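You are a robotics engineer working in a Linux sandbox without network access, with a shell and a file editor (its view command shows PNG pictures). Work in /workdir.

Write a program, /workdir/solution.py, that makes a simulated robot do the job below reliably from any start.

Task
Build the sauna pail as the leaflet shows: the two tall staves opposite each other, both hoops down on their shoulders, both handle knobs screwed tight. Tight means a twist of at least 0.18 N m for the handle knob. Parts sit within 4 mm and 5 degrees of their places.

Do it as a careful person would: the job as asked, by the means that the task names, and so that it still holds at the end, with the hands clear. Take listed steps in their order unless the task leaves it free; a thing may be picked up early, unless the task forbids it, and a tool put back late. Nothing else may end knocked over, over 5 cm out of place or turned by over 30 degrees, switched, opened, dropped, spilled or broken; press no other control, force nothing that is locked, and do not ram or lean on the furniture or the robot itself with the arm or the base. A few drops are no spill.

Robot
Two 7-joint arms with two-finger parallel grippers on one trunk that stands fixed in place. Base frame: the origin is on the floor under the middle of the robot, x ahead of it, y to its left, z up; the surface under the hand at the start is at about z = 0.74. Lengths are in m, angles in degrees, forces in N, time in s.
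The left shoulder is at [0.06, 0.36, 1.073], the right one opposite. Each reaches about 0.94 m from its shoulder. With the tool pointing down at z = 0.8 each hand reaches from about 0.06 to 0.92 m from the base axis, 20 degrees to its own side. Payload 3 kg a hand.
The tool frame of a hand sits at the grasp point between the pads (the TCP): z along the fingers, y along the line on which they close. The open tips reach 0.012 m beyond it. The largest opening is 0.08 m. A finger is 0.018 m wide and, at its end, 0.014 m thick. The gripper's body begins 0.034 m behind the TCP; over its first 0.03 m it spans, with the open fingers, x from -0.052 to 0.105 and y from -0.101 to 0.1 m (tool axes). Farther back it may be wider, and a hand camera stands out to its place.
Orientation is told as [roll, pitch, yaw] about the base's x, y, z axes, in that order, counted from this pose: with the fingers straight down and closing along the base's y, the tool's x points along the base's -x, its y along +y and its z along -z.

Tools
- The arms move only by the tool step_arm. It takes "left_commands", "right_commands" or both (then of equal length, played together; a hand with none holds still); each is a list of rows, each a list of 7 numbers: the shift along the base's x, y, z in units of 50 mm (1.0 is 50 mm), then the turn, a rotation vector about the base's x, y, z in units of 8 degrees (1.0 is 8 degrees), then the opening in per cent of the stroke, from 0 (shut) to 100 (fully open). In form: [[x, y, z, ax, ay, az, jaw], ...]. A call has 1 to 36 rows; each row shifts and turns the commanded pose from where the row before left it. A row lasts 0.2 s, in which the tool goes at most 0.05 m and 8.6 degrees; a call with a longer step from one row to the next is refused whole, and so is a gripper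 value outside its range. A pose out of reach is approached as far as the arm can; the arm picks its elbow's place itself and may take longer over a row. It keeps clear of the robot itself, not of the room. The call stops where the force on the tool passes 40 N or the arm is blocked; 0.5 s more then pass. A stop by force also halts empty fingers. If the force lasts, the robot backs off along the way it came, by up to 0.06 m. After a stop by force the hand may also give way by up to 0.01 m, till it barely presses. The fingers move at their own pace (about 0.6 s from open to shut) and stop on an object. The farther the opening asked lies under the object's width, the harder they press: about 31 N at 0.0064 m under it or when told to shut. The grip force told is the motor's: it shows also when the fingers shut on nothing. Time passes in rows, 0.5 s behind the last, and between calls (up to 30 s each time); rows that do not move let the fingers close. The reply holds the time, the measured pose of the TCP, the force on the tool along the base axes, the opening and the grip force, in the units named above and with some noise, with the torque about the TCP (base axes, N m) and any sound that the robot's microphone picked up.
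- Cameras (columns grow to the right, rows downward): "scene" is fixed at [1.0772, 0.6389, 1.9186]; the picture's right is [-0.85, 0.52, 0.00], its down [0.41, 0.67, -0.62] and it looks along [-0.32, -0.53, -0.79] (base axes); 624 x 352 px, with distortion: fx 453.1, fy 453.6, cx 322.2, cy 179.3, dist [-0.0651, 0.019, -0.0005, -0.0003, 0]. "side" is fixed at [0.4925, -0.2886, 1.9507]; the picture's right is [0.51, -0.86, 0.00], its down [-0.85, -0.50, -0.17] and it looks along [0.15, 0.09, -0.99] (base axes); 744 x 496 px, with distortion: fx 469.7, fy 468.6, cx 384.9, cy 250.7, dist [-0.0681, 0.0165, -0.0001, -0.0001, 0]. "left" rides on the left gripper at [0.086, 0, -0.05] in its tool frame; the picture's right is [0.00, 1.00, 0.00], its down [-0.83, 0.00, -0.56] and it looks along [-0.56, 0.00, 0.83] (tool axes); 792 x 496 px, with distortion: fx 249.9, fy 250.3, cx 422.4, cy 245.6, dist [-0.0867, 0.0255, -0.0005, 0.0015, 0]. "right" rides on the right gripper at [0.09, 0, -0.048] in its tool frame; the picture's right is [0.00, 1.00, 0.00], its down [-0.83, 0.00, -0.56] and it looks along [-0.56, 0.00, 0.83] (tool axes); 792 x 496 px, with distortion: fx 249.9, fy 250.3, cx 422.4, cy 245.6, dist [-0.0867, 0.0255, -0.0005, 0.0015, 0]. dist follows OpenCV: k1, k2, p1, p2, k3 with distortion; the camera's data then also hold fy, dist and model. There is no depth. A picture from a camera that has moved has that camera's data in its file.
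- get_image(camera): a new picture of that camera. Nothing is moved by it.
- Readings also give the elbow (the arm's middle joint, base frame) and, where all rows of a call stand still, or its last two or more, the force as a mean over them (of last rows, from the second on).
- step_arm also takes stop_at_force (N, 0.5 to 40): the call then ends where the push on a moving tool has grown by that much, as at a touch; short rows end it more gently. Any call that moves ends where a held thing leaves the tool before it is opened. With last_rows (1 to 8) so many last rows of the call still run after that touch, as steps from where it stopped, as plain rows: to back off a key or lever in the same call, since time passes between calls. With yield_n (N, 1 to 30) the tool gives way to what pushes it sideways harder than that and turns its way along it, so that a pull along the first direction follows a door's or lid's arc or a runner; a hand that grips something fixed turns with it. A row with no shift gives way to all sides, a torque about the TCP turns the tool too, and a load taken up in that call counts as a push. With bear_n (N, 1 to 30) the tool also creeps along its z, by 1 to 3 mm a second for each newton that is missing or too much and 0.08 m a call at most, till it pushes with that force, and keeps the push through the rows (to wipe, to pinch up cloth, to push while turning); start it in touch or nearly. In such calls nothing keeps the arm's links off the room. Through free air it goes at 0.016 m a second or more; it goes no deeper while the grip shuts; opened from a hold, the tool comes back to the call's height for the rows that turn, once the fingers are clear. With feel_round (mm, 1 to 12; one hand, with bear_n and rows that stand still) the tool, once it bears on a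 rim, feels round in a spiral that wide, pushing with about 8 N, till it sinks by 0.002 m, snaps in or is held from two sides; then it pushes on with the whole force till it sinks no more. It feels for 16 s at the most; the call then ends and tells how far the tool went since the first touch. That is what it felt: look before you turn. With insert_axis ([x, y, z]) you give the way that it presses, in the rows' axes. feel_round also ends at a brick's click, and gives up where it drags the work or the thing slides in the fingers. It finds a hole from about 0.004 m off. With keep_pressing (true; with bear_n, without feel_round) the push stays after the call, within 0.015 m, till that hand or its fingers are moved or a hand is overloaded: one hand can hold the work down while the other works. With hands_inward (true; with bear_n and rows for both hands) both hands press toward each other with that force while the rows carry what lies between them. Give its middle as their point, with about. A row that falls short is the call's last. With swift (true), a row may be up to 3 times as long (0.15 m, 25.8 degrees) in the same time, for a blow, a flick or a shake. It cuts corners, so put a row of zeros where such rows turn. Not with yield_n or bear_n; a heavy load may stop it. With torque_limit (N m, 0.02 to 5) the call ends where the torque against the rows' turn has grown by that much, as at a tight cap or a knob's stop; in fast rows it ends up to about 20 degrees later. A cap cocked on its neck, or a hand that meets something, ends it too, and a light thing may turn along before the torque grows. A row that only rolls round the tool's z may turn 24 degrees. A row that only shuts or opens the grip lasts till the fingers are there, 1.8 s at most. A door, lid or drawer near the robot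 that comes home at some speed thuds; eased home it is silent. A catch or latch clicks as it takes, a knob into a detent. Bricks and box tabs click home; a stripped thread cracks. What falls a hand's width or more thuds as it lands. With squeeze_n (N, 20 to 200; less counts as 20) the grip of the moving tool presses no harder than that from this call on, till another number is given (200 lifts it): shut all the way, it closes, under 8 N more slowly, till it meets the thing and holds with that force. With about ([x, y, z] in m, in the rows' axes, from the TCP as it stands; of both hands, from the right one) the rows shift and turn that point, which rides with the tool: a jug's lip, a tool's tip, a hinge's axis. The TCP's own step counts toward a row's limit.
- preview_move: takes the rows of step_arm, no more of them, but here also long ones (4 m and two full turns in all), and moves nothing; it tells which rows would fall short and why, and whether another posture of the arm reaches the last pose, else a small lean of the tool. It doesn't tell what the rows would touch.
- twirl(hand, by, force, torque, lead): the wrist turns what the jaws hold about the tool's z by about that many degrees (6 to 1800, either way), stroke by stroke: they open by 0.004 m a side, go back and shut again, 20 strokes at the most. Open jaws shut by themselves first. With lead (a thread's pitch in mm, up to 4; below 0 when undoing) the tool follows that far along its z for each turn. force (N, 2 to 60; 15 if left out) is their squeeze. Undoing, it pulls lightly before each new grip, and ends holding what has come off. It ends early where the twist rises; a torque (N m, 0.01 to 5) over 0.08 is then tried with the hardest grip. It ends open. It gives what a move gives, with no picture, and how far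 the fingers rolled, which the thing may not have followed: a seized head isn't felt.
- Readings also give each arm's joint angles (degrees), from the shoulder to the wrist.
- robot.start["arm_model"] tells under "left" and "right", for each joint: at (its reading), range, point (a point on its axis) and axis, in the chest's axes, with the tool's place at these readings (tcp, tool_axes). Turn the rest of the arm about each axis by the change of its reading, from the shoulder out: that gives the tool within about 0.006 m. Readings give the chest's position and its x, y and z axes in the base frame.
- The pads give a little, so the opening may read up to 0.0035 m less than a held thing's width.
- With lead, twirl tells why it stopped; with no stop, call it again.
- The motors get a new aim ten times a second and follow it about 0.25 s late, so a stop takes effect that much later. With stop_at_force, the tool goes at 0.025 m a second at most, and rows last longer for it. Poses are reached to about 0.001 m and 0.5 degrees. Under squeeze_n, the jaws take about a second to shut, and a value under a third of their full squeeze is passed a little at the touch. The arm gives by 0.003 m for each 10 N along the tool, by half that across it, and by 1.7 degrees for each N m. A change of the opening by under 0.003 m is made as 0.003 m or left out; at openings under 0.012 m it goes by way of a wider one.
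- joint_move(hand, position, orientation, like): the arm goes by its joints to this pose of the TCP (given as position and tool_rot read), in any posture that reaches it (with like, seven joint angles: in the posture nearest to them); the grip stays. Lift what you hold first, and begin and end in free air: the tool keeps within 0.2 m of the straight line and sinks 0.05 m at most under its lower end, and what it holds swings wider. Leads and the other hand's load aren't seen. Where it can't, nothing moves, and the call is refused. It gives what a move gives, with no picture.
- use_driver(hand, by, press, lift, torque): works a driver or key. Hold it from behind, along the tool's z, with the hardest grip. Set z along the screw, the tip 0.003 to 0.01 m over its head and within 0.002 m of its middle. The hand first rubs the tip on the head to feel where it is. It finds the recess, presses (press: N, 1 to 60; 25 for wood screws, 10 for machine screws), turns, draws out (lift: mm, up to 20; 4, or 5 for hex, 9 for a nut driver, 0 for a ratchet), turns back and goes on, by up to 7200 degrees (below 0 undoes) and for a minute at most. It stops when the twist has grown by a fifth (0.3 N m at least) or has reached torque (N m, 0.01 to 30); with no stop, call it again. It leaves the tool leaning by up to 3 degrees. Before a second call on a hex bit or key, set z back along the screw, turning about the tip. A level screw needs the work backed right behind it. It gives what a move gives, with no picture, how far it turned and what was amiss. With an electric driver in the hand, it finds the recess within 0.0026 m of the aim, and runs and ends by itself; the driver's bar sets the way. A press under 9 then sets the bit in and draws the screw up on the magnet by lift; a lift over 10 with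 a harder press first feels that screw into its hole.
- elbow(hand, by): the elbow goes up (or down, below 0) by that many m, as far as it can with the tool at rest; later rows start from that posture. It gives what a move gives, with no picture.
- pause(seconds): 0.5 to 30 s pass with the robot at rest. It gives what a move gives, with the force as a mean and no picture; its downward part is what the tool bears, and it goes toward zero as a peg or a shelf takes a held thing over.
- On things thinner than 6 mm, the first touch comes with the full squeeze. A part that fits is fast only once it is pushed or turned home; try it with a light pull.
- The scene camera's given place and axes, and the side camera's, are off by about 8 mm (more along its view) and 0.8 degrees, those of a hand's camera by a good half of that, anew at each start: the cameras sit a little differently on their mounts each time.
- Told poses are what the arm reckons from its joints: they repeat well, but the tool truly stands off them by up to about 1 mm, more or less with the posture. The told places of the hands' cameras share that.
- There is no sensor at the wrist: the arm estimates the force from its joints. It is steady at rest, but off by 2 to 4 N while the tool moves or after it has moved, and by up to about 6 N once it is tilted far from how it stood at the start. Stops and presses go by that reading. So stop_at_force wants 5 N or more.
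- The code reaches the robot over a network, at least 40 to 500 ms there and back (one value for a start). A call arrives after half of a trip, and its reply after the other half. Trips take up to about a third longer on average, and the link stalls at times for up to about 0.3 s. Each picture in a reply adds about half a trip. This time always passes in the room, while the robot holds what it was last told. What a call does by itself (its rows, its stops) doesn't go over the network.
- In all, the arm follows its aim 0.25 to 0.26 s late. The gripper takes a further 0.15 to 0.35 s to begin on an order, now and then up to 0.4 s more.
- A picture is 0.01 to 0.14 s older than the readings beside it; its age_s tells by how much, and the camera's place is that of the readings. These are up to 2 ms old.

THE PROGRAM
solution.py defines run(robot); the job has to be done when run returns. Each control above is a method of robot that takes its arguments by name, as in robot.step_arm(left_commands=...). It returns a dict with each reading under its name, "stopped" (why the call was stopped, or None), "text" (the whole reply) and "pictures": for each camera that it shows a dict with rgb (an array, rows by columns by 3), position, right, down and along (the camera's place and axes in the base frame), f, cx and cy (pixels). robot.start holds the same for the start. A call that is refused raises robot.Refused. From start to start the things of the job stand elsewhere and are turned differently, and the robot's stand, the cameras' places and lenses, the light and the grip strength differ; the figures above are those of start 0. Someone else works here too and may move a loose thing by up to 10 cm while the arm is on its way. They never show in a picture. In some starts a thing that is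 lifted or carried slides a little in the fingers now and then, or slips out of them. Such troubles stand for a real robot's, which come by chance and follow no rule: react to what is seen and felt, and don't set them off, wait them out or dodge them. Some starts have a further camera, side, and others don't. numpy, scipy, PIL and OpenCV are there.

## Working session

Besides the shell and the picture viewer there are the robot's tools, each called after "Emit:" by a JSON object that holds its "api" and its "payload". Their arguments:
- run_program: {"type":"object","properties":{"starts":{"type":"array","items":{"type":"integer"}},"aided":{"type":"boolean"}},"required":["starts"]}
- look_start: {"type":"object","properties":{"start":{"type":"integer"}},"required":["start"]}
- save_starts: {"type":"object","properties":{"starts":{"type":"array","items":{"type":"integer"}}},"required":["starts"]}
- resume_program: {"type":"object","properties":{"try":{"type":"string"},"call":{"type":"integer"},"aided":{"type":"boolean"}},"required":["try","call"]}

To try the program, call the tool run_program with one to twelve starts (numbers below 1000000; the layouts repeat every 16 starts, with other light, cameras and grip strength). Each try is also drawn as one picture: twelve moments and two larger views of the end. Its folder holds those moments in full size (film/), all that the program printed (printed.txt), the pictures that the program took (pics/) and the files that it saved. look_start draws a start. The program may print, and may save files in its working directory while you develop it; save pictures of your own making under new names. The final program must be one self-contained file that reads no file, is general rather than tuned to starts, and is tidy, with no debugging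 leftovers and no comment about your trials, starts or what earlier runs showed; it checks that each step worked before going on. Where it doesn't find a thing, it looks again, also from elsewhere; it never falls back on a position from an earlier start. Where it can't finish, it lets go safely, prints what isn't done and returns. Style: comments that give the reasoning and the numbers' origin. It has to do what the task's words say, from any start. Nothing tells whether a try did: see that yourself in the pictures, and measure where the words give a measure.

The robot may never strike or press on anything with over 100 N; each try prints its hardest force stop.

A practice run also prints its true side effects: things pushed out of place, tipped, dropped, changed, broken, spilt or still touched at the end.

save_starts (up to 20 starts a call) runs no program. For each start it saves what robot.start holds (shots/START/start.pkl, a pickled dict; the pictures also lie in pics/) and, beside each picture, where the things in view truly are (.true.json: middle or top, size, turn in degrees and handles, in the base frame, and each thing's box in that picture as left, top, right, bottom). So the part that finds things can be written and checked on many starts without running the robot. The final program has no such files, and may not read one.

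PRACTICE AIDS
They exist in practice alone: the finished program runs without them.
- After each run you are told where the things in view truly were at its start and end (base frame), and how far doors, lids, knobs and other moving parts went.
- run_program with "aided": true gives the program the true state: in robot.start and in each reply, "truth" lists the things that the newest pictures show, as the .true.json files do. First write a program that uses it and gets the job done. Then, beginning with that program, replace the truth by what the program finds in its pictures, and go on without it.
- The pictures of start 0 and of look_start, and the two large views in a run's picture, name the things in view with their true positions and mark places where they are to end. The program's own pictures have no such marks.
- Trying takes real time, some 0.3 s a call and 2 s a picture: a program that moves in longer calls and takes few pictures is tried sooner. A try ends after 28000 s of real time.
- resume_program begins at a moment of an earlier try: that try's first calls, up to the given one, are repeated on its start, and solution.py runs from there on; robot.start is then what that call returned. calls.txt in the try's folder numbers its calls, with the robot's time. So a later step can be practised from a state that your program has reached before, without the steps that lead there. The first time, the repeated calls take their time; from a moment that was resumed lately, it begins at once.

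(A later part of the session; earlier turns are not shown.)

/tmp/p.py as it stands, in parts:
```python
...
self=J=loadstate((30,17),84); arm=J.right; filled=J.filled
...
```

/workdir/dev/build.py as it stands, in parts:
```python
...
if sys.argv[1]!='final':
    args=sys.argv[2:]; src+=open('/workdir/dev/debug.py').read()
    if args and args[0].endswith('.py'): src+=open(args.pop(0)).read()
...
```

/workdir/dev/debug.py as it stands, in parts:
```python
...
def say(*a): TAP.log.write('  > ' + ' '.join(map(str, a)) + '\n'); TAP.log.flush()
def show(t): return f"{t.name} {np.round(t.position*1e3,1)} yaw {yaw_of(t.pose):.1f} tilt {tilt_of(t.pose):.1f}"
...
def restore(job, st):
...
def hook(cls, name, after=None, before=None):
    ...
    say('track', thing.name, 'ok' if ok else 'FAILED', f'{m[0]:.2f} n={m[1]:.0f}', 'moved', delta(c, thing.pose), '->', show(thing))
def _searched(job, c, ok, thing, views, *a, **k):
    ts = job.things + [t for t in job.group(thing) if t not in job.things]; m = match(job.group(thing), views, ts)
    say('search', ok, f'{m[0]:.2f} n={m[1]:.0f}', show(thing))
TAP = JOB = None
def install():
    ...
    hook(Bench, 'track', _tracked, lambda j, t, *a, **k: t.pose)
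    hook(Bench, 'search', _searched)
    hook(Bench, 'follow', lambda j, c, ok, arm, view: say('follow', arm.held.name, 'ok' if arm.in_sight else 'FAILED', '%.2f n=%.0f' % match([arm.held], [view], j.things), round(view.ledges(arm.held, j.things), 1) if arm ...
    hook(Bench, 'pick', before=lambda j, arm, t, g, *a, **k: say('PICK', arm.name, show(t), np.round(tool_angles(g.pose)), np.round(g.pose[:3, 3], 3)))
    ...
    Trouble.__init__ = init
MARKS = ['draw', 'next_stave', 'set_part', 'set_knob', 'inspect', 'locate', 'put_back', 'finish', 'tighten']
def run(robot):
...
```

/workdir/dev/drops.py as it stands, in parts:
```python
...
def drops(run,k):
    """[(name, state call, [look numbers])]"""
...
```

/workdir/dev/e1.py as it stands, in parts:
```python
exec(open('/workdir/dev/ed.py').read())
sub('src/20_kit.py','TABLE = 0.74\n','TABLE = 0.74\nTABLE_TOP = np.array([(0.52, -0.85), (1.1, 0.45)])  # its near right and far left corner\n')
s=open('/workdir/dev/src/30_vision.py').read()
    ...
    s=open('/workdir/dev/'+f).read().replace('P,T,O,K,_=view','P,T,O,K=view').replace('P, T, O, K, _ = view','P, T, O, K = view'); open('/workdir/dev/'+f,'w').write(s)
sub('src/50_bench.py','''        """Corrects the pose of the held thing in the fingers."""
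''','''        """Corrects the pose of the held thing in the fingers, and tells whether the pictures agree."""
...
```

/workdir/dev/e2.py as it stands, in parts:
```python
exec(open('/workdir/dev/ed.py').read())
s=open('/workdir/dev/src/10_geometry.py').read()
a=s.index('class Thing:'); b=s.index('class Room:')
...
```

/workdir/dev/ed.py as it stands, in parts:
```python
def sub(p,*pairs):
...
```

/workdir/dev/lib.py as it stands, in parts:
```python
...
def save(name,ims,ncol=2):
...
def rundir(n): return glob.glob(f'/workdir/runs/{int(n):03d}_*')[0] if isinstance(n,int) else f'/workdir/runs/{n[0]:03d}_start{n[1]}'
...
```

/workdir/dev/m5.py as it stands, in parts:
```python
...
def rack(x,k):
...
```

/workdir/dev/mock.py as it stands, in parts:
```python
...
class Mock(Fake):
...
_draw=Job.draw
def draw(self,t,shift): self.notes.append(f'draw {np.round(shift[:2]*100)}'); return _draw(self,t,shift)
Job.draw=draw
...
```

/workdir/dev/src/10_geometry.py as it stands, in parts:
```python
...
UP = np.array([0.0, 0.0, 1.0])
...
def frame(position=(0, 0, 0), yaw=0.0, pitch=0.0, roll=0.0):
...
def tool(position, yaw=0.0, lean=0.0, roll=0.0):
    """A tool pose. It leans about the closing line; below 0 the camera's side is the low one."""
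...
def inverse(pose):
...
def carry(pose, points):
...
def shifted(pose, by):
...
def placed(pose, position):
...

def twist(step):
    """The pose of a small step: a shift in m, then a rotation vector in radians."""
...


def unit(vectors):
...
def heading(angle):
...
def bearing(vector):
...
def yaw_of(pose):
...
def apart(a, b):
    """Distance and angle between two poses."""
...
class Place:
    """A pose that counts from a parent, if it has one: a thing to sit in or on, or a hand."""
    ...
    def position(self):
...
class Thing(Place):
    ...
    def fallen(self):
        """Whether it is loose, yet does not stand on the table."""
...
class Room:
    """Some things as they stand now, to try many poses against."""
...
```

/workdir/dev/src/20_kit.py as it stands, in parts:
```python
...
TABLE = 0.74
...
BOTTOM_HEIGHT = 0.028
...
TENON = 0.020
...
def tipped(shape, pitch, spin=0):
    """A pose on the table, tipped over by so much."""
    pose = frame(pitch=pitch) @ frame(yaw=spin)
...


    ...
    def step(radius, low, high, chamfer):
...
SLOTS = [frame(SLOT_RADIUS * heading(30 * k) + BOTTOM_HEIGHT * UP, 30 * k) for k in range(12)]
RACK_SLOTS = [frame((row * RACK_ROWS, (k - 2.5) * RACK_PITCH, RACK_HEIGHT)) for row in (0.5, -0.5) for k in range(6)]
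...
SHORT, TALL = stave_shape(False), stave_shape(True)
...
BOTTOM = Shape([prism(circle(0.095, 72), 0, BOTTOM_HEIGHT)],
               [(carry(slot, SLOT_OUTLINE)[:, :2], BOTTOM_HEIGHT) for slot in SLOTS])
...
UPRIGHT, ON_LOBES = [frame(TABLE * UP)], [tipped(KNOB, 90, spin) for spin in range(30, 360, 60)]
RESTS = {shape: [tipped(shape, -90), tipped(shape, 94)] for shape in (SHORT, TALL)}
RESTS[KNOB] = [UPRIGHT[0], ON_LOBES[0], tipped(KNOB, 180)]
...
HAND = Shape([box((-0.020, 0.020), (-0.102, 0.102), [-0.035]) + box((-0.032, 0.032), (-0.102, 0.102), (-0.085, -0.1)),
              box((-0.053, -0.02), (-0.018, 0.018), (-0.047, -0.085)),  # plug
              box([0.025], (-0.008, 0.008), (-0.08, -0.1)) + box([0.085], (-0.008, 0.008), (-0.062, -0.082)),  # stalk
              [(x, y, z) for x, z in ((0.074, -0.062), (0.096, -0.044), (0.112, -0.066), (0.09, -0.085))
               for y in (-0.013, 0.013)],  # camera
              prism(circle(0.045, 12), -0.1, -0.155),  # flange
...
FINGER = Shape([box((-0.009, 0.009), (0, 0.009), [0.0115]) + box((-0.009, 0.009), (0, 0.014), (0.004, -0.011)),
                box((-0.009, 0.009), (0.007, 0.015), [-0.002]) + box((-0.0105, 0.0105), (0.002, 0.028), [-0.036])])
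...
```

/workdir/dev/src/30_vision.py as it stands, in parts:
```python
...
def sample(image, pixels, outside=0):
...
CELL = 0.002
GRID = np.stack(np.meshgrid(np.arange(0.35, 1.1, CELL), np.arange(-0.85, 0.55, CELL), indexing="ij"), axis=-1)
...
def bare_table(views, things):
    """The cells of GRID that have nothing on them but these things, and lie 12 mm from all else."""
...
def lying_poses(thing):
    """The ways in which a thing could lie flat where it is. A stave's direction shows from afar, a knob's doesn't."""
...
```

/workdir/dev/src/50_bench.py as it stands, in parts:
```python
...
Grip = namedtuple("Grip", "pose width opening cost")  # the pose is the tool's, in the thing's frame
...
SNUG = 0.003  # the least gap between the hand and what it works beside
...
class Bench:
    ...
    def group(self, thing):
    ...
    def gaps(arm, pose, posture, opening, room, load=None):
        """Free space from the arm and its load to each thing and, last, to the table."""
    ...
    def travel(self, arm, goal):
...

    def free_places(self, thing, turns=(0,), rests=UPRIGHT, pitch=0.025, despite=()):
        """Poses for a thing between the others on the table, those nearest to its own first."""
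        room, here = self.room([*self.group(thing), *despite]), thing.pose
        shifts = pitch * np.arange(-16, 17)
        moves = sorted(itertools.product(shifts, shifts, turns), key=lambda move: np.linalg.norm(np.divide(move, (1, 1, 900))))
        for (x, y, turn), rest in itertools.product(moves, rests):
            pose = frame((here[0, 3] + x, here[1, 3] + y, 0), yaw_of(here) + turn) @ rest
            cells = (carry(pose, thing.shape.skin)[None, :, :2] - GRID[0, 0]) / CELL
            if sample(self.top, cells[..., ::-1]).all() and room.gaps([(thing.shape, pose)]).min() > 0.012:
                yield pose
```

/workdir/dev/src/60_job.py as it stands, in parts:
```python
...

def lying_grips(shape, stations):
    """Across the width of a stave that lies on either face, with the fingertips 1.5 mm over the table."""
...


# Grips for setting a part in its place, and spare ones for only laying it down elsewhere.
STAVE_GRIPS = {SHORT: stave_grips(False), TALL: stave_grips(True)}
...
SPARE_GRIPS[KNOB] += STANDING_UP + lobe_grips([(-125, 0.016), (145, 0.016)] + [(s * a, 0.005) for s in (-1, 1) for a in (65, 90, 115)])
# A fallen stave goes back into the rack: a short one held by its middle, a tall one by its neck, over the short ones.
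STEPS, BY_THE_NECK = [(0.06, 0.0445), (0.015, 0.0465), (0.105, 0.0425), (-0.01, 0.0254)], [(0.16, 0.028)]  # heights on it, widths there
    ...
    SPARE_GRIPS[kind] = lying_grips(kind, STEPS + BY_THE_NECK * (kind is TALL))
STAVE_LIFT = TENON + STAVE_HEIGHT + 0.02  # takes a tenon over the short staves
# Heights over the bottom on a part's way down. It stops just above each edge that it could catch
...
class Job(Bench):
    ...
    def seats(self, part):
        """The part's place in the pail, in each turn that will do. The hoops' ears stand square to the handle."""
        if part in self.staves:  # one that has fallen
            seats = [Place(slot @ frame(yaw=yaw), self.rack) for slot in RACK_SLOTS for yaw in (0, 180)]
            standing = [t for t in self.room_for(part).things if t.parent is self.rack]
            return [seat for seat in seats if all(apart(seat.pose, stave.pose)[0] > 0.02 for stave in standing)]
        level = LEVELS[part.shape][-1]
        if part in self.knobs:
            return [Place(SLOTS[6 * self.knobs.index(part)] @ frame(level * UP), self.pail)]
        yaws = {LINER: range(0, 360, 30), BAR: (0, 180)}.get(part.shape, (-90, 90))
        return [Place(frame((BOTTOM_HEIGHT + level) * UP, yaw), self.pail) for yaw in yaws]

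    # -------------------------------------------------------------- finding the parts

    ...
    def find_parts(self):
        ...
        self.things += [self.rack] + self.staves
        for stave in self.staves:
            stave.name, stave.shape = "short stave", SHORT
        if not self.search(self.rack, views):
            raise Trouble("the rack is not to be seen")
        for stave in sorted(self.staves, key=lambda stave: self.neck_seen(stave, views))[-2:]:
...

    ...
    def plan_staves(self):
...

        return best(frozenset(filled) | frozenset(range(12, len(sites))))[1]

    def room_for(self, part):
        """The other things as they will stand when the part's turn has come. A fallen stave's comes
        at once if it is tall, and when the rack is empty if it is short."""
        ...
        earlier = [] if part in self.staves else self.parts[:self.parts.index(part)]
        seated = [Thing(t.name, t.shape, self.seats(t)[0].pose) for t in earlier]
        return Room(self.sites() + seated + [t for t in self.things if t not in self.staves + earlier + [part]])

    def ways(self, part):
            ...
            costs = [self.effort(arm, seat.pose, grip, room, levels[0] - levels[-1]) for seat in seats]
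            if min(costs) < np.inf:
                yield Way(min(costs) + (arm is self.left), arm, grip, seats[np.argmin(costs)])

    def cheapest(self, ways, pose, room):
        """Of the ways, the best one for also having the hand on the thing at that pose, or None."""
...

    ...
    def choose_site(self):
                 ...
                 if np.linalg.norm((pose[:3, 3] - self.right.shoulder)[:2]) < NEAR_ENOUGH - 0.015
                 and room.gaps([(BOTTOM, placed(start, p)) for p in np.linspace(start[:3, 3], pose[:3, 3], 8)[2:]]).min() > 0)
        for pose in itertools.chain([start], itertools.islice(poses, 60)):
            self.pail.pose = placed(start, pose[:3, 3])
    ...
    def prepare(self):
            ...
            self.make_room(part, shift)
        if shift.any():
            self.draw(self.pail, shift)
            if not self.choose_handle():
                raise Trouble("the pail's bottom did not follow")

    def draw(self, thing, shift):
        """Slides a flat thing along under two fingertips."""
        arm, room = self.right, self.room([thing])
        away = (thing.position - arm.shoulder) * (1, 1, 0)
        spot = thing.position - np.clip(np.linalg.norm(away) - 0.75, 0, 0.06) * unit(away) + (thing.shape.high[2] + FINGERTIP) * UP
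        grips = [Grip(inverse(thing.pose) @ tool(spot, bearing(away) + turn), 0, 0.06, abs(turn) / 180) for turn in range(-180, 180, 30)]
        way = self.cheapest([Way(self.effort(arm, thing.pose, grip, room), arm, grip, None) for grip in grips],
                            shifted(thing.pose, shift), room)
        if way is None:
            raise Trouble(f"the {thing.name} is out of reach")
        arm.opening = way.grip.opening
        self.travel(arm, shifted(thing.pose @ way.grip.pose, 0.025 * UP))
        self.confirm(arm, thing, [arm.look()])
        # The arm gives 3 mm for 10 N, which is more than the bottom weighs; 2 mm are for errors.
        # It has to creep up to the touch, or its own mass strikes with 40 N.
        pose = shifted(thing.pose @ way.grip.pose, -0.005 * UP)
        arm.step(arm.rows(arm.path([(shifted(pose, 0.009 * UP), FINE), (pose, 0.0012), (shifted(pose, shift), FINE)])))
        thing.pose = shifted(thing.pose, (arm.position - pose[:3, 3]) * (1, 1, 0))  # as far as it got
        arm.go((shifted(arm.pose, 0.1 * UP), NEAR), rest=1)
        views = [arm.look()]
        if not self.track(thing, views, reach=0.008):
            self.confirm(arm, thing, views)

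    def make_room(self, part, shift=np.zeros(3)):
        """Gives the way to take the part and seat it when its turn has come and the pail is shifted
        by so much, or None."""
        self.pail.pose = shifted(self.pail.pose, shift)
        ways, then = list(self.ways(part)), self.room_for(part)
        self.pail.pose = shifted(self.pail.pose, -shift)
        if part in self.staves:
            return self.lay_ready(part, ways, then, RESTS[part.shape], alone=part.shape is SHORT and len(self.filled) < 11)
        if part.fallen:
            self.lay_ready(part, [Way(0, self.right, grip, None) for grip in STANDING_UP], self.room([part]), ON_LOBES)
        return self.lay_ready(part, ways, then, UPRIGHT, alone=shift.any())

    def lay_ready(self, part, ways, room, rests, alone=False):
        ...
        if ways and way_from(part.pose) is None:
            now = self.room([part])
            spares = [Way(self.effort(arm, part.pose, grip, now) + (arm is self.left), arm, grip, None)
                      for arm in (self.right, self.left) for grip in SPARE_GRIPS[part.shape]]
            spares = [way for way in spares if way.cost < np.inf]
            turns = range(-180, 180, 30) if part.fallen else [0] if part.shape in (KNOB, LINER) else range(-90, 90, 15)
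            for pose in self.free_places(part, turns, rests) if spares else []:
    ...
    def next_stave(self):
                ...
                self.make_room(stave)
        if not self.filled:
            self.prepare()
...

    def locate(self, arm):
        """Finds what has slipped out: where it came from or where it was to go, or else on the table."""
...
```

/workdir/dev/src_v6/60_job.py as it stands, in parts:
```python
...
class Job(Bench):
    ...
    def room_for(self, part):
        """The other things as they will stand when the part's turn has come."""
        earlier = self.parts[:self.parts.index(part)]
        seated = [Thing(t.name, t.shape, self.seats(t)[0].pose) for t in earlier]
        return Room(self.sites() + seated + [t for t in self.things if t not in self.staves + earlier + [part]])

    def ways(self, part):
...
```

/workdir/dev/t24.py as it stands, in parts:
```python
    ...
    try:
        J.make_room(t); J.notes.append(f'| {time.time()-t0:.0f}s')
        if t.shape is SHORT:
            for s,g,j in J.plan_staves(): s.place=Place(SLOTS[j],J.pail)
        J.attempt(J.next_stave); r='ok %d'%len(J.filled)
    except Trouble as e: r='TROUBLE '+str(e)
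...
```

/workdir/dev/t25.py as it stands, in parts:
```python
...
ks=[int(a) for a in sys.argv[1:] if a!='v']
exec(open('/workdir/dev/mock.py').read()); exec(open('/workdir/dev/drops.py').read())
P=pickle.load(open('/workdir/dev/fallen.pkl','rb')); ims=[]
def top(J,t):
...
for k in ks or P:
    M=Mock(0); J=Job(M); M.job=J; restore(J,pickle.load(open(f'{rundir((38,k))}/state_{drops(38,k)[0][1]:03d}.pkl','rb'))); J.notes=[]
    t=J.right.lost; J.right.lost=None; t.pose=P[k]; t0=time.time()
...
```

View /workdir/v/a.png

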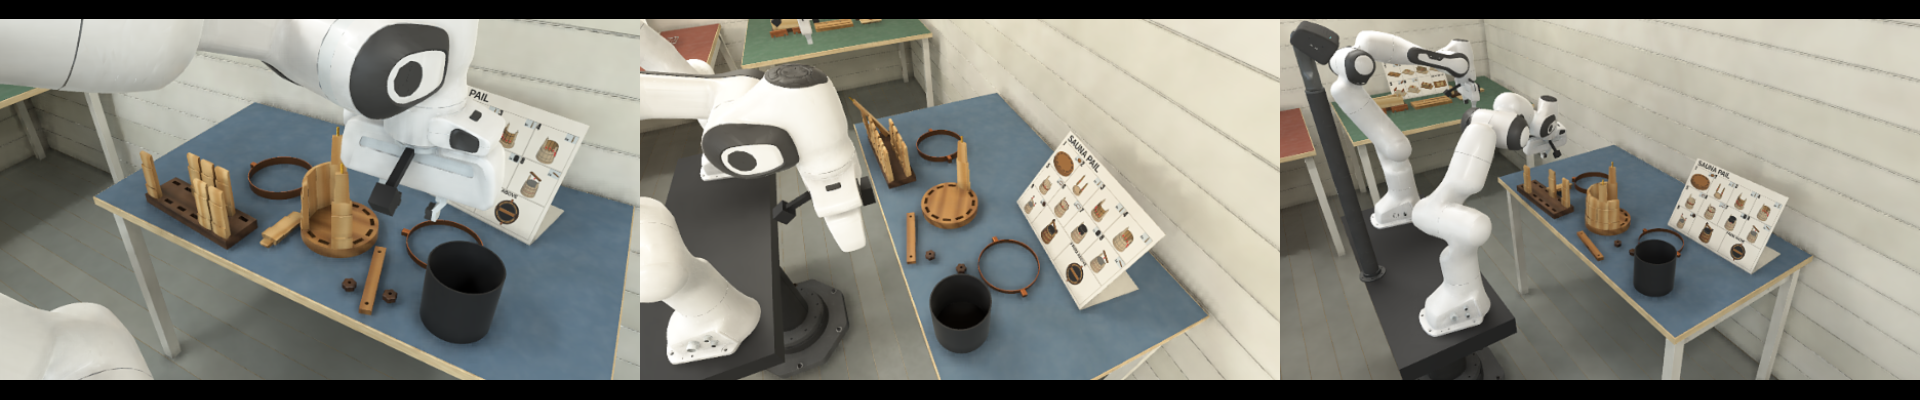

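```bash
cd /workdir; cat > /tmp/e3.py <<'EOF'
exec(open('/workdir/dev/ed.py').read())
s=open('/workdir/dev/src/60_job.py').read()
def between(a,b): return s[s.index(a):s.index(b)]
sub('src/20_kit.py',"[tipped(shape, -90), tipped(shape, 94)]","[tipped(shape, 90, 180), tipped(shape, 94)]",
'"""A pose on the table, tipped over by so much."""','"""A pose on the table, spun about its own axis and then tipped over towards x."""')
sub('src/50_bench.py',
"""        room, here = self.room([*self.group(thing), *despite]), thing.pose
""","""        room, yaw = self.room([*self.group(thing), *despite]), bearing(thing.pose[:3, 2 if thing.fallen else 0])
""",
"""            pose = frame((here[0, 3] + x, here[1, 3] + y, 0), yaw_of(here) + turn) @ rest
""","""            pose = frame(thing.position * (1, 1, 0) + (x, y, 0), yaw + turn) @ rest
""")
sub('src/60_job.py',
between("def lying_grips","# Grips for setting a part"),
'''def tips_at(pose, height):
    """The tool pose, raised or lowered till the fingertips are at that height."""
    return shifted(pose, (height - carry(pose, FINGER.corners)[:, 2].min()) * UP)


def lying_grips(shape):
    """Across a stave that lies on either face, the fingertips 1.5 mm over the table: best by its middle,
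    else by one of its other steps, its tenon or its neck."""
    widths = {0.06: 0.0445, 0.015: 0.0465, 0.105: 0.0425, -0.01: 0.0254, **({0.16: 0.028} if shape is TALL else {})}
    grips = [Grip(inverse(rest) @ tips_at(tool(carry(rest, z * UP), yaw, lean), TABLE + 0.0015), width, width + 0.018,
                  abs(lean) / 60 + abs(z - 0.06) / 0.05)
             for rest in RESTS[shape] for z, width in widths.items() for yaw in (0, 180) for lean in (-25, -10, 10, 25, 40)]
    return [grip for grip in grips if Room([Thing("stave", shape, np.eye(4))]).gaps([(HAND, grip.pose)]).min() > SNUG]


def press_grips(shape):
    """Two fingertips on top of a lying stave; its faces are 5.4 mm inside and some 10 mm outside its origin."""
    return [Grip(inverse(rest) @ tips_at(tool(spot, yaw, lean), spot[2]), 0, 0.014, abs(lean) / 60 + abs(z - 0.06) / 0.05)
            for rest, x in zip(RESTS[shape], (0.01, -0.0054)) for z in (0.06, 0.015, 0.105) for spot in [carry(rest, (x, 0, z))]
            for yaw in range(0, 360, 30) for lean in (-20, 0, 25, 45)]


''',
between("# A fallen stave goes back","STAVE_LIFT = TENON"),
'''for kind in (SHORT, TALL):  # for one that has fallen
    SPARE_GRIPS[kind] = lying_grips(kind)
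    GRIPS[kind] = STAVE_GRIPS[kind] + [grip for grip in SPARE_GRIPS[kind] if grip.pose[2, 2] < 0]
''',
between("        if part in self.staves:  # one that has fallen","        level = LEVELS[part.shape][-1]\n        if part in self.knobs"),
'''        if part in self.staves:  # one that has fallen goes back into the rack; a tall one may go straight into the pail
            seats = [Place(slot @ frame(yaw=yaw), self.rack) for slot in RACK_SLOTS for yaw in (0, 180)]
            others = self.room_for(part).things
            return [seat for seat in seats + [Place(SLOTS[k], self.pail) for k in (0, 6)]
                    if all(apart(seat.pose, other.pose)[0] > 0.02 for other in others if other.parent is seat.parent)]
''',
"""    def cheapest(self, ways, pose, room):""",
'''    def ways_now(self, thing, grips):
        """The ways of having either hand at these grips on the thing as it lies."""
        room = self.room([thing])
        ways = [Way(self.effort(arm, thing.pose, grip, room) + (arm is self.left), arm, grip, None)
                for arm in (self.right, self.left) for grip in grips]
        return sorted((way for way in ways if way.cost < np.inf), key=lambda way: way.cost)

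    def cheapest(self, ways, pose, room):''',
"""                 and room.gaps([(BOTTOM, placed(start, p)) for p in np.linspace(start[:3, 3], pose[:3, 3], 8)[2:]]).min() > 0)
""","""                 and room.gaps((BOTTOM, step) for step in sliding(start, pose)).min() > 0)
""",
between("        if shift.any():\n            self.draw","        # The arm gives 3 mm for 10 N, which"),
'''        if shift.any():
            away = (self.pail.position - self.right.shoulder) * (1, 1, 0)
            spot = self.pail.position - np.clip(np.linalg.norm(away) - 0.75, 0, 0.06) * unit(away) + (BOTTOM_HEIGHT + FINGERTIP) * UP
            presses = [Grip(inverse(self.pail.pose) @ tool(spot, bearing(away) + turn), 0, 0.06, abs(turn) / 180) for turn in range(-180, 180, 30)]
            if not (self.draw(self.pail, shifted(self.pail.pose, shift), self.ways_now(self.pail, presses)) and self.choose_handle()):
                raise Trouble("the pail's bottom is out of reach")

    def draw(self, thing, goal, ways):
        """Slides a flat thing along under two fingertips, if one of the ways will do all along."""
        room, steps = self.room([thing]), sliding(thing.pose, goal)
        way = next((way for way in ways if all(self.effort(way.arm, step, way.grip, room) < np.inf for step in steps[::-1])), None)
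        if way is None:
            return False
        arm, shift = self.use(way.arm), (goal - thing.pose)[:3, 3] * (1, 1, 0)
        arm.opening = way.grip.opening
        self.travel(arm, shifted(thing.pose @ way.grip.pose, 0.025 * UP))
        self.confirm(arm, thing, [arm.look()])
''',
between("        pose = shifted(thing.pose @ way.grip.pose, -0.005","    def make_room"),
'''        pose = shifted(thing.pose @ way.grip.pose, -0.005 * UP)
        arm.step(arm.rows(arm.path([(shifted(pose, 0.009 * UP), FINE), (pose, 0.0012), (shifted(pose, shift), FINE)])))
        thing.pose = shifted(thing.pose, (arm.position - pose[:3, 3]) * (1, 1, 0))  # as far as it got
        arm.go((shifted(arm.pose, 0.1 * UP), NEAR), rest=1)
        views = [arm.look()]
        if not self.track(thing, views, reach=0.008):
            self.confirm(arm, thing, views)
        return True

    def draw_out(self, stave):
        """Draws a stave that is hemmed in to the nearest place where the fingers get round it."""
        room, presses = self.room([stave]), self.ways_now(stave, press_grips(stave.shape))
        ways = [Way(0, arm, grip, None) for arm in (self.right, self.left) for grip in SPARE_GRIPS[stave.shape]]
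        rest = max(RESTS[stave.shape], key=lambda rest: rest[2, 0] * stave.pose[2, 0])
        for pose in self.free_places(stave, rests=[rest], pitch=0.0125):
            if (room.gaps((stave.shape, step) for step in sliding(stave.pose, pose)).min() > -SNUG
                    and self.cheapest(ways, pose, room) and self.draw(stave, pose, presses)):
                break

''',
between("        if part in self.staves:\n            return self.lay_ready","        return self.lay_ready(part, ways, then, UPRIGHT"),
'''        if part in self.staves:
            alone = part.shape is SHORT and len(self.filled) < 11
            if not self.ways_now(part, GRIPS[part.shape] + SPARE_GRIPS[part.shape]):
                self.draw_out(part)
            return self.lay_ready(part, ways, then, RESTS[part.shape], alone)
        if part.fallen:
            self.lay_ready(part, [Way(0, self.right, grip, None) for grip in STANDING_UP], self.room([part]), ON_LOBES)
''',
between("            now = self.room([part])\n            spares =","            turns = range(-180"),
'''            now, spares = self.room([part]), self.ways_now(part, SPARE_GRIPS[part.shape])
''')
sub('src/10_geometry.py',"def twist(step):",'''def sliding(start, goal):
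    """Six poses along the level way from the start to over the goal; the first quarter is left out."""
    return [shifted(start, share * (goal - start)[:3, 3] * (1, 1, 0)) for share in np.linspace(0.25, 1, 6)]


def twist(step):''')
sub('mock.py',"""def draw(self,t,shift): self.notes.append(f'draw {np.round(shift[:2]*100)}'); return _draw(self,t,shift)""",
"""def draw(self,t,goal,ways):
    shift=(goal-t.pose)[:2,3]; r=_draw(self,t,goal,ways)
    if r:
        self.notes.append(f'draw {t.name} {np.round(shift*100)}')
        if t.fallen: t.pose=goal
    return r""")
sub('t24.py',"for s,g,j in J.plan_staves(): s.place=Place(SLOTS[j],J.pail)","for s,g,j in J.plan_staves() or []: s.place=Place(SLOTS[j],J.pail)","J.attempt(J.next_stave)","J.next_stave()")
EOF
python /tmp/e3.py
(OMP_NUM_THREADS=1 timeout 550 python dev/t24.py 16 17 18 19 21 > /tmp/a.txt 2>&1 & OMP_NUM_THREADS=1 timeout 550 python dev/t24.py 23 24 25 28 > /tmp/b.txt 2>&1; wait); uniq -c /tmp/a.txt; uniq -c /tmp/b.txt
```

```text
      1 16 TROUBLE the short stave is out of reach t=0 cpu=12 sw=0 | 5s
      1 17 ok 2 t=109 cpu=7 sw=17 move tall stave(l,3cm,35,lean-80) | 3s L:tall stave
      1 18 ok 11 t=115 cpu=12 sw=19 move short stave(l,12cm,90,lean76) | 7s L:short stave
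      1 19 ok 7 t=79 cpu=9 sw=19 draw short stave [ 3. 15.] | 5s
      1 21 TROUBLE the short stave is out of reach t=0 cpu=11 sw=0 | 7s
      1 23 ok 12 t=115 cpu=29 sw=17 | 5s move short stave(l,16cm,121,lean-65) L:short stave
      1 24 ok 12 t=77 cpu=15 sw=59 move short stave(r,18cm,90,lean-69) | 8s
      1 25 TROUBLE the short stave is out of reach t=0 cpu=8 sw=0 | 3s
      1 28 ok 12 t=151 cpu=109 sw=16 draw short stave [-3.  1.] | 70s draw short stave [11.  8.] move short stave(l,23cm,-109,lean-80) L:short stave
```

```bash
cd /workdir; cat > /tmp/d.py <<'EOF'
import sys
exec(open('/workdir/dev/mock.py').read()); exec(open('/workdir/dev/drops.py').read())
P=pickle.load(open('/workdir/dev/fallen.pkl','rb'))
def load(k):
    M=Mock(0); J=Job(M); M.job=J; restore(J,pickle.load(open(f'{rundir((38,k))}/state_{drops(38,k)[0][1]:03d}.pkl','rb'))); J.notes=[]
    t=J.right.lost; J.right.lost=None; t.pose=P[k]; t0=time.time()
    if abs(t.pose[2,0])>0.98 and t.position[2]<0.765: t.pose=min(lying_poses(t),key=lambda p:apart(p,t.pose)[1])
    return J,t
for k in (18,19):
    J,t=load(k); print(sorted(J.filled)); J.make_room(t); p=J.plan_staves(); print(p and [(J.staves.index(s),j) for s,g,j in p],[s.parent and s.parent.name for s in J.staves])
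for k in (16,21,25):
    J,t=load(k); room=J.room([t]); pr=J.ways_now(t,press_grips(t.shape)); print(k,'presses',len(pr))
    rest=max(RESTS[t.shape], key=lambda rest: rest[2, 0] * t.pose[2, 0]); fp=list(J.free_places(t,rests=[rest],pitch=0.0125))
    ok=[p for p in fp if room.gaps((t.shape,s) for s in sliding(t.pose,p)).min()>-SNUG]
    ways=[Way(0,a,g,None) for a in (J.right,J.left) for g in SPARE_GRIPS[t.shape]]
    print(len(fp),len(ok),[(np.round((p-t.pose)[:2,3]*100).tolist(),bool(J.cheapest(ways,p,room))) for p in ok[:20]])
EOF
OMP_NUM_THREADS=1 python /tmp/d.py
```

```text
[0, 6, 7, 8, 9, 10, 11]
[(5, 1), (0, 2), (2, 3), (10, 4)] ['rack', None, 'rack', 'pail', 'pail', 'rack', 'pail', 'pail', 'pail', 'pail', 'rack', 'pail']
[0, 6, 7, 8, 9, 10]
None ['rack', 'rack', 'pail', 'pail', 'rack', None, 'pail', 'pail', 'rack', 'rack', 'pail', 'pail']
16 presses 11
70 15 [([12.0, -2.0], False), ([14.0, -2.0], False), ([15.0, -2.0], False), ([16.0, -1.0], False), ([16.0, -2.0], False), ([18.0, -1.0], False), ([18.0, -2.0], False), ([18.0, -4.0], False), ([19.0, -1.0], False), ([19.0, -2.0], False), ([19.0, -4.0], False), ([20.0, 0.0], False), ([20.0, -1.0], False), ([20.0, -2.0], False), ([20.0, -4.0], False)]
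21 presses 2
38 7 [([3.0, 5.0], False), ([4.0, 5.0], False), ([3.0, 6.0], False), ([4.0, 6.0], False), ([3.0, 8.0], False), ([4.0, 8.0], False), ([3.0, 9.0], False)]
25 presses 32
0 0 []
```

```bash
cd /workdir; cat > /tmp/d2.py <<'EOF'
exec(open('/tmp/d.py').read().split('for k in (18')[0])
ims=[]
for k in (16,21,25):
    J,t=load(k); im=np.dstack([J.top*255]*3).astype(np.uint8)
    for x in J.things:
        for s in x.shape.solids: cv2.fillConvexPoly(im,cv2.convexHull(((carry(x.pose,s)[:,:2]-GRID[0,0])/CELL)[:,::-1].astype(np.int32)),(255,0,0) if x is t else (90,60,20) if x in J.staves else (200,170,120))
    ims.append(im[::-1,::-1])
save('a',ims,2)
EOF
python /tmp/d2.py
```

```text
(no output)
```

View /workdir/v/a.png

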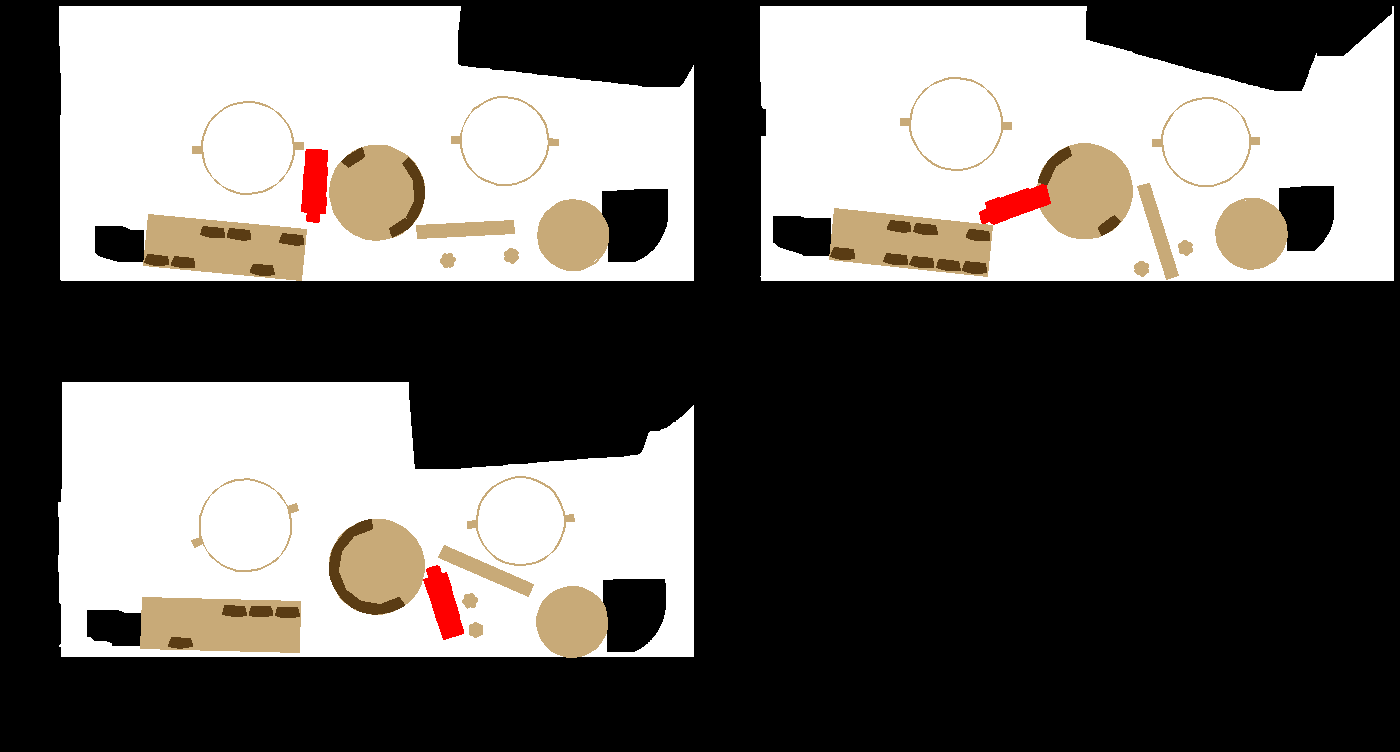

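```bash
cd /workdir; cat > /tmp/e4.py <<'EOF'
exec(open('/workdir/dev/ed.py').read())
s=open('/workdir/dev/src/60_job.py').read()
def between(a,b): return s[s.index(a):s.index(b,s.index(a))]
sub('src/50_bench.py',
"""            cells = (carry(pose, thing.shape.skin)[None, :, :2] - GRID[0, 0]) / CELL
            if sample(self.top, cells[..., ::-1]).all() and room.gaps([(thing.shape, pose)]).min() > 0.012:
""","""            if self.over_table(carry(pose, thing.shape.skin)) and room.gaps([(thing.shape, pose)]).min() > 0.012:
""",
"""    def free_places(""","""    def over_table(self, points):
        return sample(self.top, ((points[None, :, :2] - GRID[0, 0]) / CELL)[..., ::-1]).all()

    def free_places(""")
sub('src/60_job.py',
between("        if part in self.staves:  # one that has fallen","        level = LEVELS[part.shape][-1]\n        if part in self.knobs"),
'''        if part in self.staves:
            return self.new_starts(part)
''',
"""    # -------------------------------------------------------------- finding the parts""",
'''    def new_starts(self, stave):
        """The places for a fallen stave from which the work can go on: in the rack or, for a tall one, in the pail."""
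        seats = [Place(slot @ frame(yaw=yaw), self.rack) for slot in RACK_SLOTS for yaw in (0, 180)]
        seats += [Place(SLOTS[k], self.pail) for k in (0, 6) if stave.shape is TALL]
        seats = [seat for seat in seats if all(apart(seat.pose, other.pose)[0] > 0.02 for other in self.staves if other.parent)]
        before = stave.place
        seats = [stave.place for stave.place in seats if self.plan_staves()]
        stave.place = before
        return seats

    # -------------------------------------------------------------- finding the parts''',
between('''        """The other things as they will stand''',"        seated = [Thing"),
'''        """The other things as they will stand when the part's turn has come."""
        if part in self.staves:
            return self.room([part])
        earlier = self.parts[:self.parts.index(part)]
''',
"            if min(costs) < np.inf:","            if min(costs, default=np.inf) < np.inf:",
between("    def draw_out","    def make_room"),
'''    def draw_out(self, stave, ways, room):
        """Draws a stave that is hemmed in to the nearest place where one of the ways will do among the
        room's things. Its ends may overhang the table's edge."""
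        now, presses = self.room([stave]), self.ways_now(stave, press_grips(stave.shape))
        flat = min(lying_poses(stave), key=lambda pose: apart(pose, stave.pose)[1])
        for far, angle in itertools.product(np.arange(0.02, 0.25, 0.02), range(0, 360, 15)):
            pose, goal = (shifted(start, far * heading(angle)) for start in (flat, stave.pose))
            if (self.over_table(carry(pose, np.outer((0.03, 0.1), UP))) and room.gaps([(stave.shape, pose)]).min() > SNUG
                    and now.gaps((stave.shape, step) for step in sliding(stave.pose, goal)).min() > -SNUG
                    and self.cheapest(ways, pose, room) and self.draw(stave, goal, presses)):
                break

''',
between("        if part in self.staves:\n            alone =","        if part.fallen:\n            self.lay_ready"),
'''        if part in self.staves:
            return self.lay_ready(part, ways, then, RESTS[part.shape])
''',
between("        for stave in self.staves:\n            if stave.fallen and","        if not self.filled:"),
'''        for stave in self.staves:
            if stave.fallen:
                self.rescue(stave)
''',
"""    def locate(self, arm):""",
'''    def rescue(self, stave):
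        """A fallen stave is stood up again by a hand that lies nearly level, and that needs room in the
        rack. So a short one waits, clear of the pail, for as long as the work can go on without it."""
        def free(room, alone):
            ways = [Way(0, arm, grip, None) for arm in (self.right, self.left) for grip in STAVE_GRIPS[stave.shape] + SPARE_GRIPS[stave.shape]]
            if not self.lay_ready(stave, ways, room, RESTS[stave.shape], alone):
                self.draw_out(stave, ways, room)

        self.plan = []
        if stave.shape is SHORT and len(self.filled) < 11:
            free(Room(self.sites() + self.room(self.staves).things), alone=True)
        if stave.shape is TALL or not self.plan_staves():
            free(self.room([stave]), alone=False)
            self.insert(stave)

    def locate(self, arm):''')
sub('t24.py',"""        J.make_room(t); J.notes.append(f'| {time.time()-t0:.0f}s')
        if t.shape is SHORT:
            for s,g,j in J.plan_staves() or []: s.place=Place(SLOTS[j],J.pail)
        J.next_stave()""","""        J.rescue(t); J.notes.append(f'| {time.time()-t0:.0f}s')
        if t.shape is SHORT:
            for s,g,j in J.plan_staves() or []: s.place=Place(SLOTS[j],J.pail)
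        J.notes.append(f'({len(J.filled)})')
        if len(J.filled)<12: J.next_stave()""".replace("J.next_stave()","J.next_stave()\n        pass"))
sub('mock.py',"if t.fallen: t.pose=goal","if t.fallen: t.pose=min(lying_poses(t),key=lambda p:apart(p,t.pose)[1])")
EOF
python /tmp/e4.py
(OMP_NUM_THREADS=1 timeout 550 python dev/t24.py 16 17 18 19 21 > /tmp/a.txt 2>&1 & OMP_NUM_THREADS=1 timeout 550 python dev/t24.py 23 24 25 28 > /tmp/b.txt 2>&1; wait); uniq -c /tmp/a.txt; uniq -c /tmp/b.txt
```

```text
      1 16 TROUBLE the short stave is out of reach t=0 cpu=11 sw=0 | 4s (11)
      1 17 ok 2 t=109 cpu=12 sw=17 move tall stave(l,3cm,35,lean-80) L:tall stave | 9s (1)
      1 18 ok 12 t=102 cpu=9 sw=37 | 1s (11) move short stave(l,12cm,90,lean61) L:short stave
      1 19 TROUBLE the short stave is out of reach t=41 cpu=34 sw=19 draw short stave [ 4. 14.]
      1 21 ok 12 t=122 cpu=17 sw=14 draw short stave [2. 3.] | 3s (11) move short stave(l,8cm,134,lean-80) L:short stave
      1 23 ok 12 t=115 cpu=27 sw=17 | 3s (11) move short stave(l,16cm,121,lean-65) L:short stave
      1 24 ok 12 t=77 cpu=25 sw=59 move short stave(r,18cm,90,lean-69) | 16s (11)
      1 25 ok 12 t=65 cpu=9 sw=30 draw short stave [-4.  1.] | 3s (11)
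      1 28 ok 12 t=107 cpu=18 sw=16 draw short stave [-4. -1.] | 10s (11) L:short stave
```

```bash
cd /workdir; cat > /tmp/e5.py <<'EOF'
exec(open('/workdir/dev/ed.py').read())
sub('src/60_job.py',
"""        return best(frozenset(filled) | frozenset(range(12, len(sites))))[1]
""","""        # Where the others won't do in a fallen stave's stead, its slot stays open for it.
        start = frozenset(filled) | frozenset(range(12, len(sites)))
        kept = [{k} for k in range(12) if k % 6 and any(stave.fallen for stave in self.staves)]
        return next(filter(None, (best(start | slot)[1] for slot in [set()] + kept)), None)
""")
EOF
python /tmp/e5.py; OMP_NUM_THREADS=1 timeout 550 python dev/t24.py 19 25
cat > dev/m_staves.py <<'EOF'

def MAIN(robot):
    job = Job(robot)
    if job.top is None: job.top = bare_table(job.overview(), job.things)
    try:
        while len(job.filled) < 12: job.attempt(job.next_stave)
    except Trouble as e: print('GAVE UP', e)
    job.finish()
EOF
cat >> dev/debug.py <<'EOF'
EOF
python - <<'EOF'
exec(open('/workdir/dev/ed.py').read())
sub('debug.py',"    hook(Bench, 'search', _searched)\n","""    hook(Bench, 'choose', _searched)
    hook(Job, 'draw', lambda j, c, r, t, goal, ways: r and say('DREW', show(t)))
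""","def _searched(job, c, ok, thing, views, *a, **k):","def _searched(job, c, ok, thing, poses, views, *a, **k):",
"say('search', ok, f'{m[0]:.2f} n={m[1]:.0f}', show(thing))","say('search', ok, f'{m[0]:.2f} n={m[1]:.0f}', show(thing), *(['mid', np.round(thing.middle * 1e3), 'xup', round(thing.pose[2, 0], 2)] if thing.fallen else []))",
"MARKS = ['draw', ","MARKS = ['rescue', 'insert', 'draw_out', ")
EOF
for k in 17 18 19 21 23 24 25 28; do echo -n "$k:"; grep -m1 "STATE.*dropped" runs/038_start$k/log.txt; done; python dev/build.py dev dev/m_staves.py runs/038_start25 $(grep -m1 "STATE.*dropped" runs/038_start25/log.txt | awk '{print $3}')
```

```text
19 ok 12 t=117 cpu=10 sw=27 draw short stave [ 4. 14.] | 4s (11) L:short stave
25 ok 12 t=65 cpu=9 sw=30 draw short stave [-4.  1.] | 3s (11)
17:  > STATE 52 dropped
18:  > STATE 152 dropped
19:  > STATE 127 dropped
21:  > STATE 95 dropped
23:  > STATE 85 dropped
24:  > STATE 73 dropped
25:  > STATE 139 dropped
28:  > STATE 187 dropped
```

Emit:
{"api": "resume_program", "payload": {"try": "038_start25", "call": 139}}

```text
start 25: the program ran to its end; ended at 916 s after 197 calls; force stops 0; side effects: pail stave5 is still touched; picture: runs/039_start25/film.png
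truly, at the start (base frame, m): pail bottom middle [0.752, -0.202, 0.754], turned -99.0 degrees; tall handle stave middle [0.635, 0.24, 0.866], turned 89.0 degrees; short stave middle [0.563, -0.023, 0.819], turned 89.0 degrees; short stave middle [0.564, 0.03, 0.819], turned 89.0 degrees; short stave middle [0.565, 0.083, 0.819], turned 89.0 degrees; short stave middle [0.567, 0.136, 0.819], turned 89.0 degrees; short stave middle [0.568, 0.189, 0.819], turned 89.0 degrees; tall handle stave middle [0.634, 0.187, 0.866], turned 89.0 degrees; short stave middle [0.569, 0.242, 0.819], turned 89.0 degrees; short stave middle [0.629, -0.024, 0.819], turned 89.0 degrees; short stave middle [0.63, 0.029, 0.819], turned 89.0 degrees; short stave middle [0.631, 0.081, 0.819], turned 89.0 degrees; short stave middle [0.633, 0.134, 0.819], turned 89.0 degrees; wide hoop middle [0.803, 0.06, 0.752], turned -70.0 degrees; narrow hoop middle [0.81, -0.489, 0.747], turned -86.0 degrees; pail liner middle [0.61, -0.593, 0.809], turned -90.0 degrees
truly, at the end (base frame, m): pail bottom middle [0.721, -0.202, 0.754], turned -99.0 degrees; tall handle stave middle [0.799, -0.172, 0.867], turned -69.0 degrees; short stave middle [0.637, -0.189, 0.82], turned 82.0 degrees; short stave middle [0.773, -0.137, 0.82], turned -40.0 degrees; short stave middle [0.655, -0.149, 0.82], turned 51.0 degrees; short stave middle [0.69, -0.123, 0.82], turned 21.0 degrees; short stave middle [0.668, -0.268, 0.82], turned 141.0 degrees; tall handle stave middle [0.642, -0.232, 0.867], turned 112.0 degrees; short stave middle [0.649, -0.631, 1.081], turned 88.0 degrees; short stave middle [0.786, -0.255, 0.82], turned -129.0 degrees; short stave middle [0.708, -0.285, 0.82], turned 171.0 degrees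; short stave middle [0.751, -0.281, 0.82], turned -159.0 degrees; short stave middle [0.734, -0.119, 0.82], turned -9.0 degrees; wide hoop middle [0.803, 0.06, 0.752], turned -70.0 degrees; narrow hoop middle [0.81, -0.489, 0.747], turned -86.0 degrees; pail liner middle [0.61, -0.593, 0.809], turned -90.0 degrees
157 the right arm fell short
248 the short stave is not in the fingers
268 the short stave is not to be found
290 the short stave is not to be found
312 the short stave is not to be found
333 the short stave is not to be found
333 the short stave is not to be found
GAVE UP the short stave is not to be found
calls 336 clock 916.2 cpu 126
```

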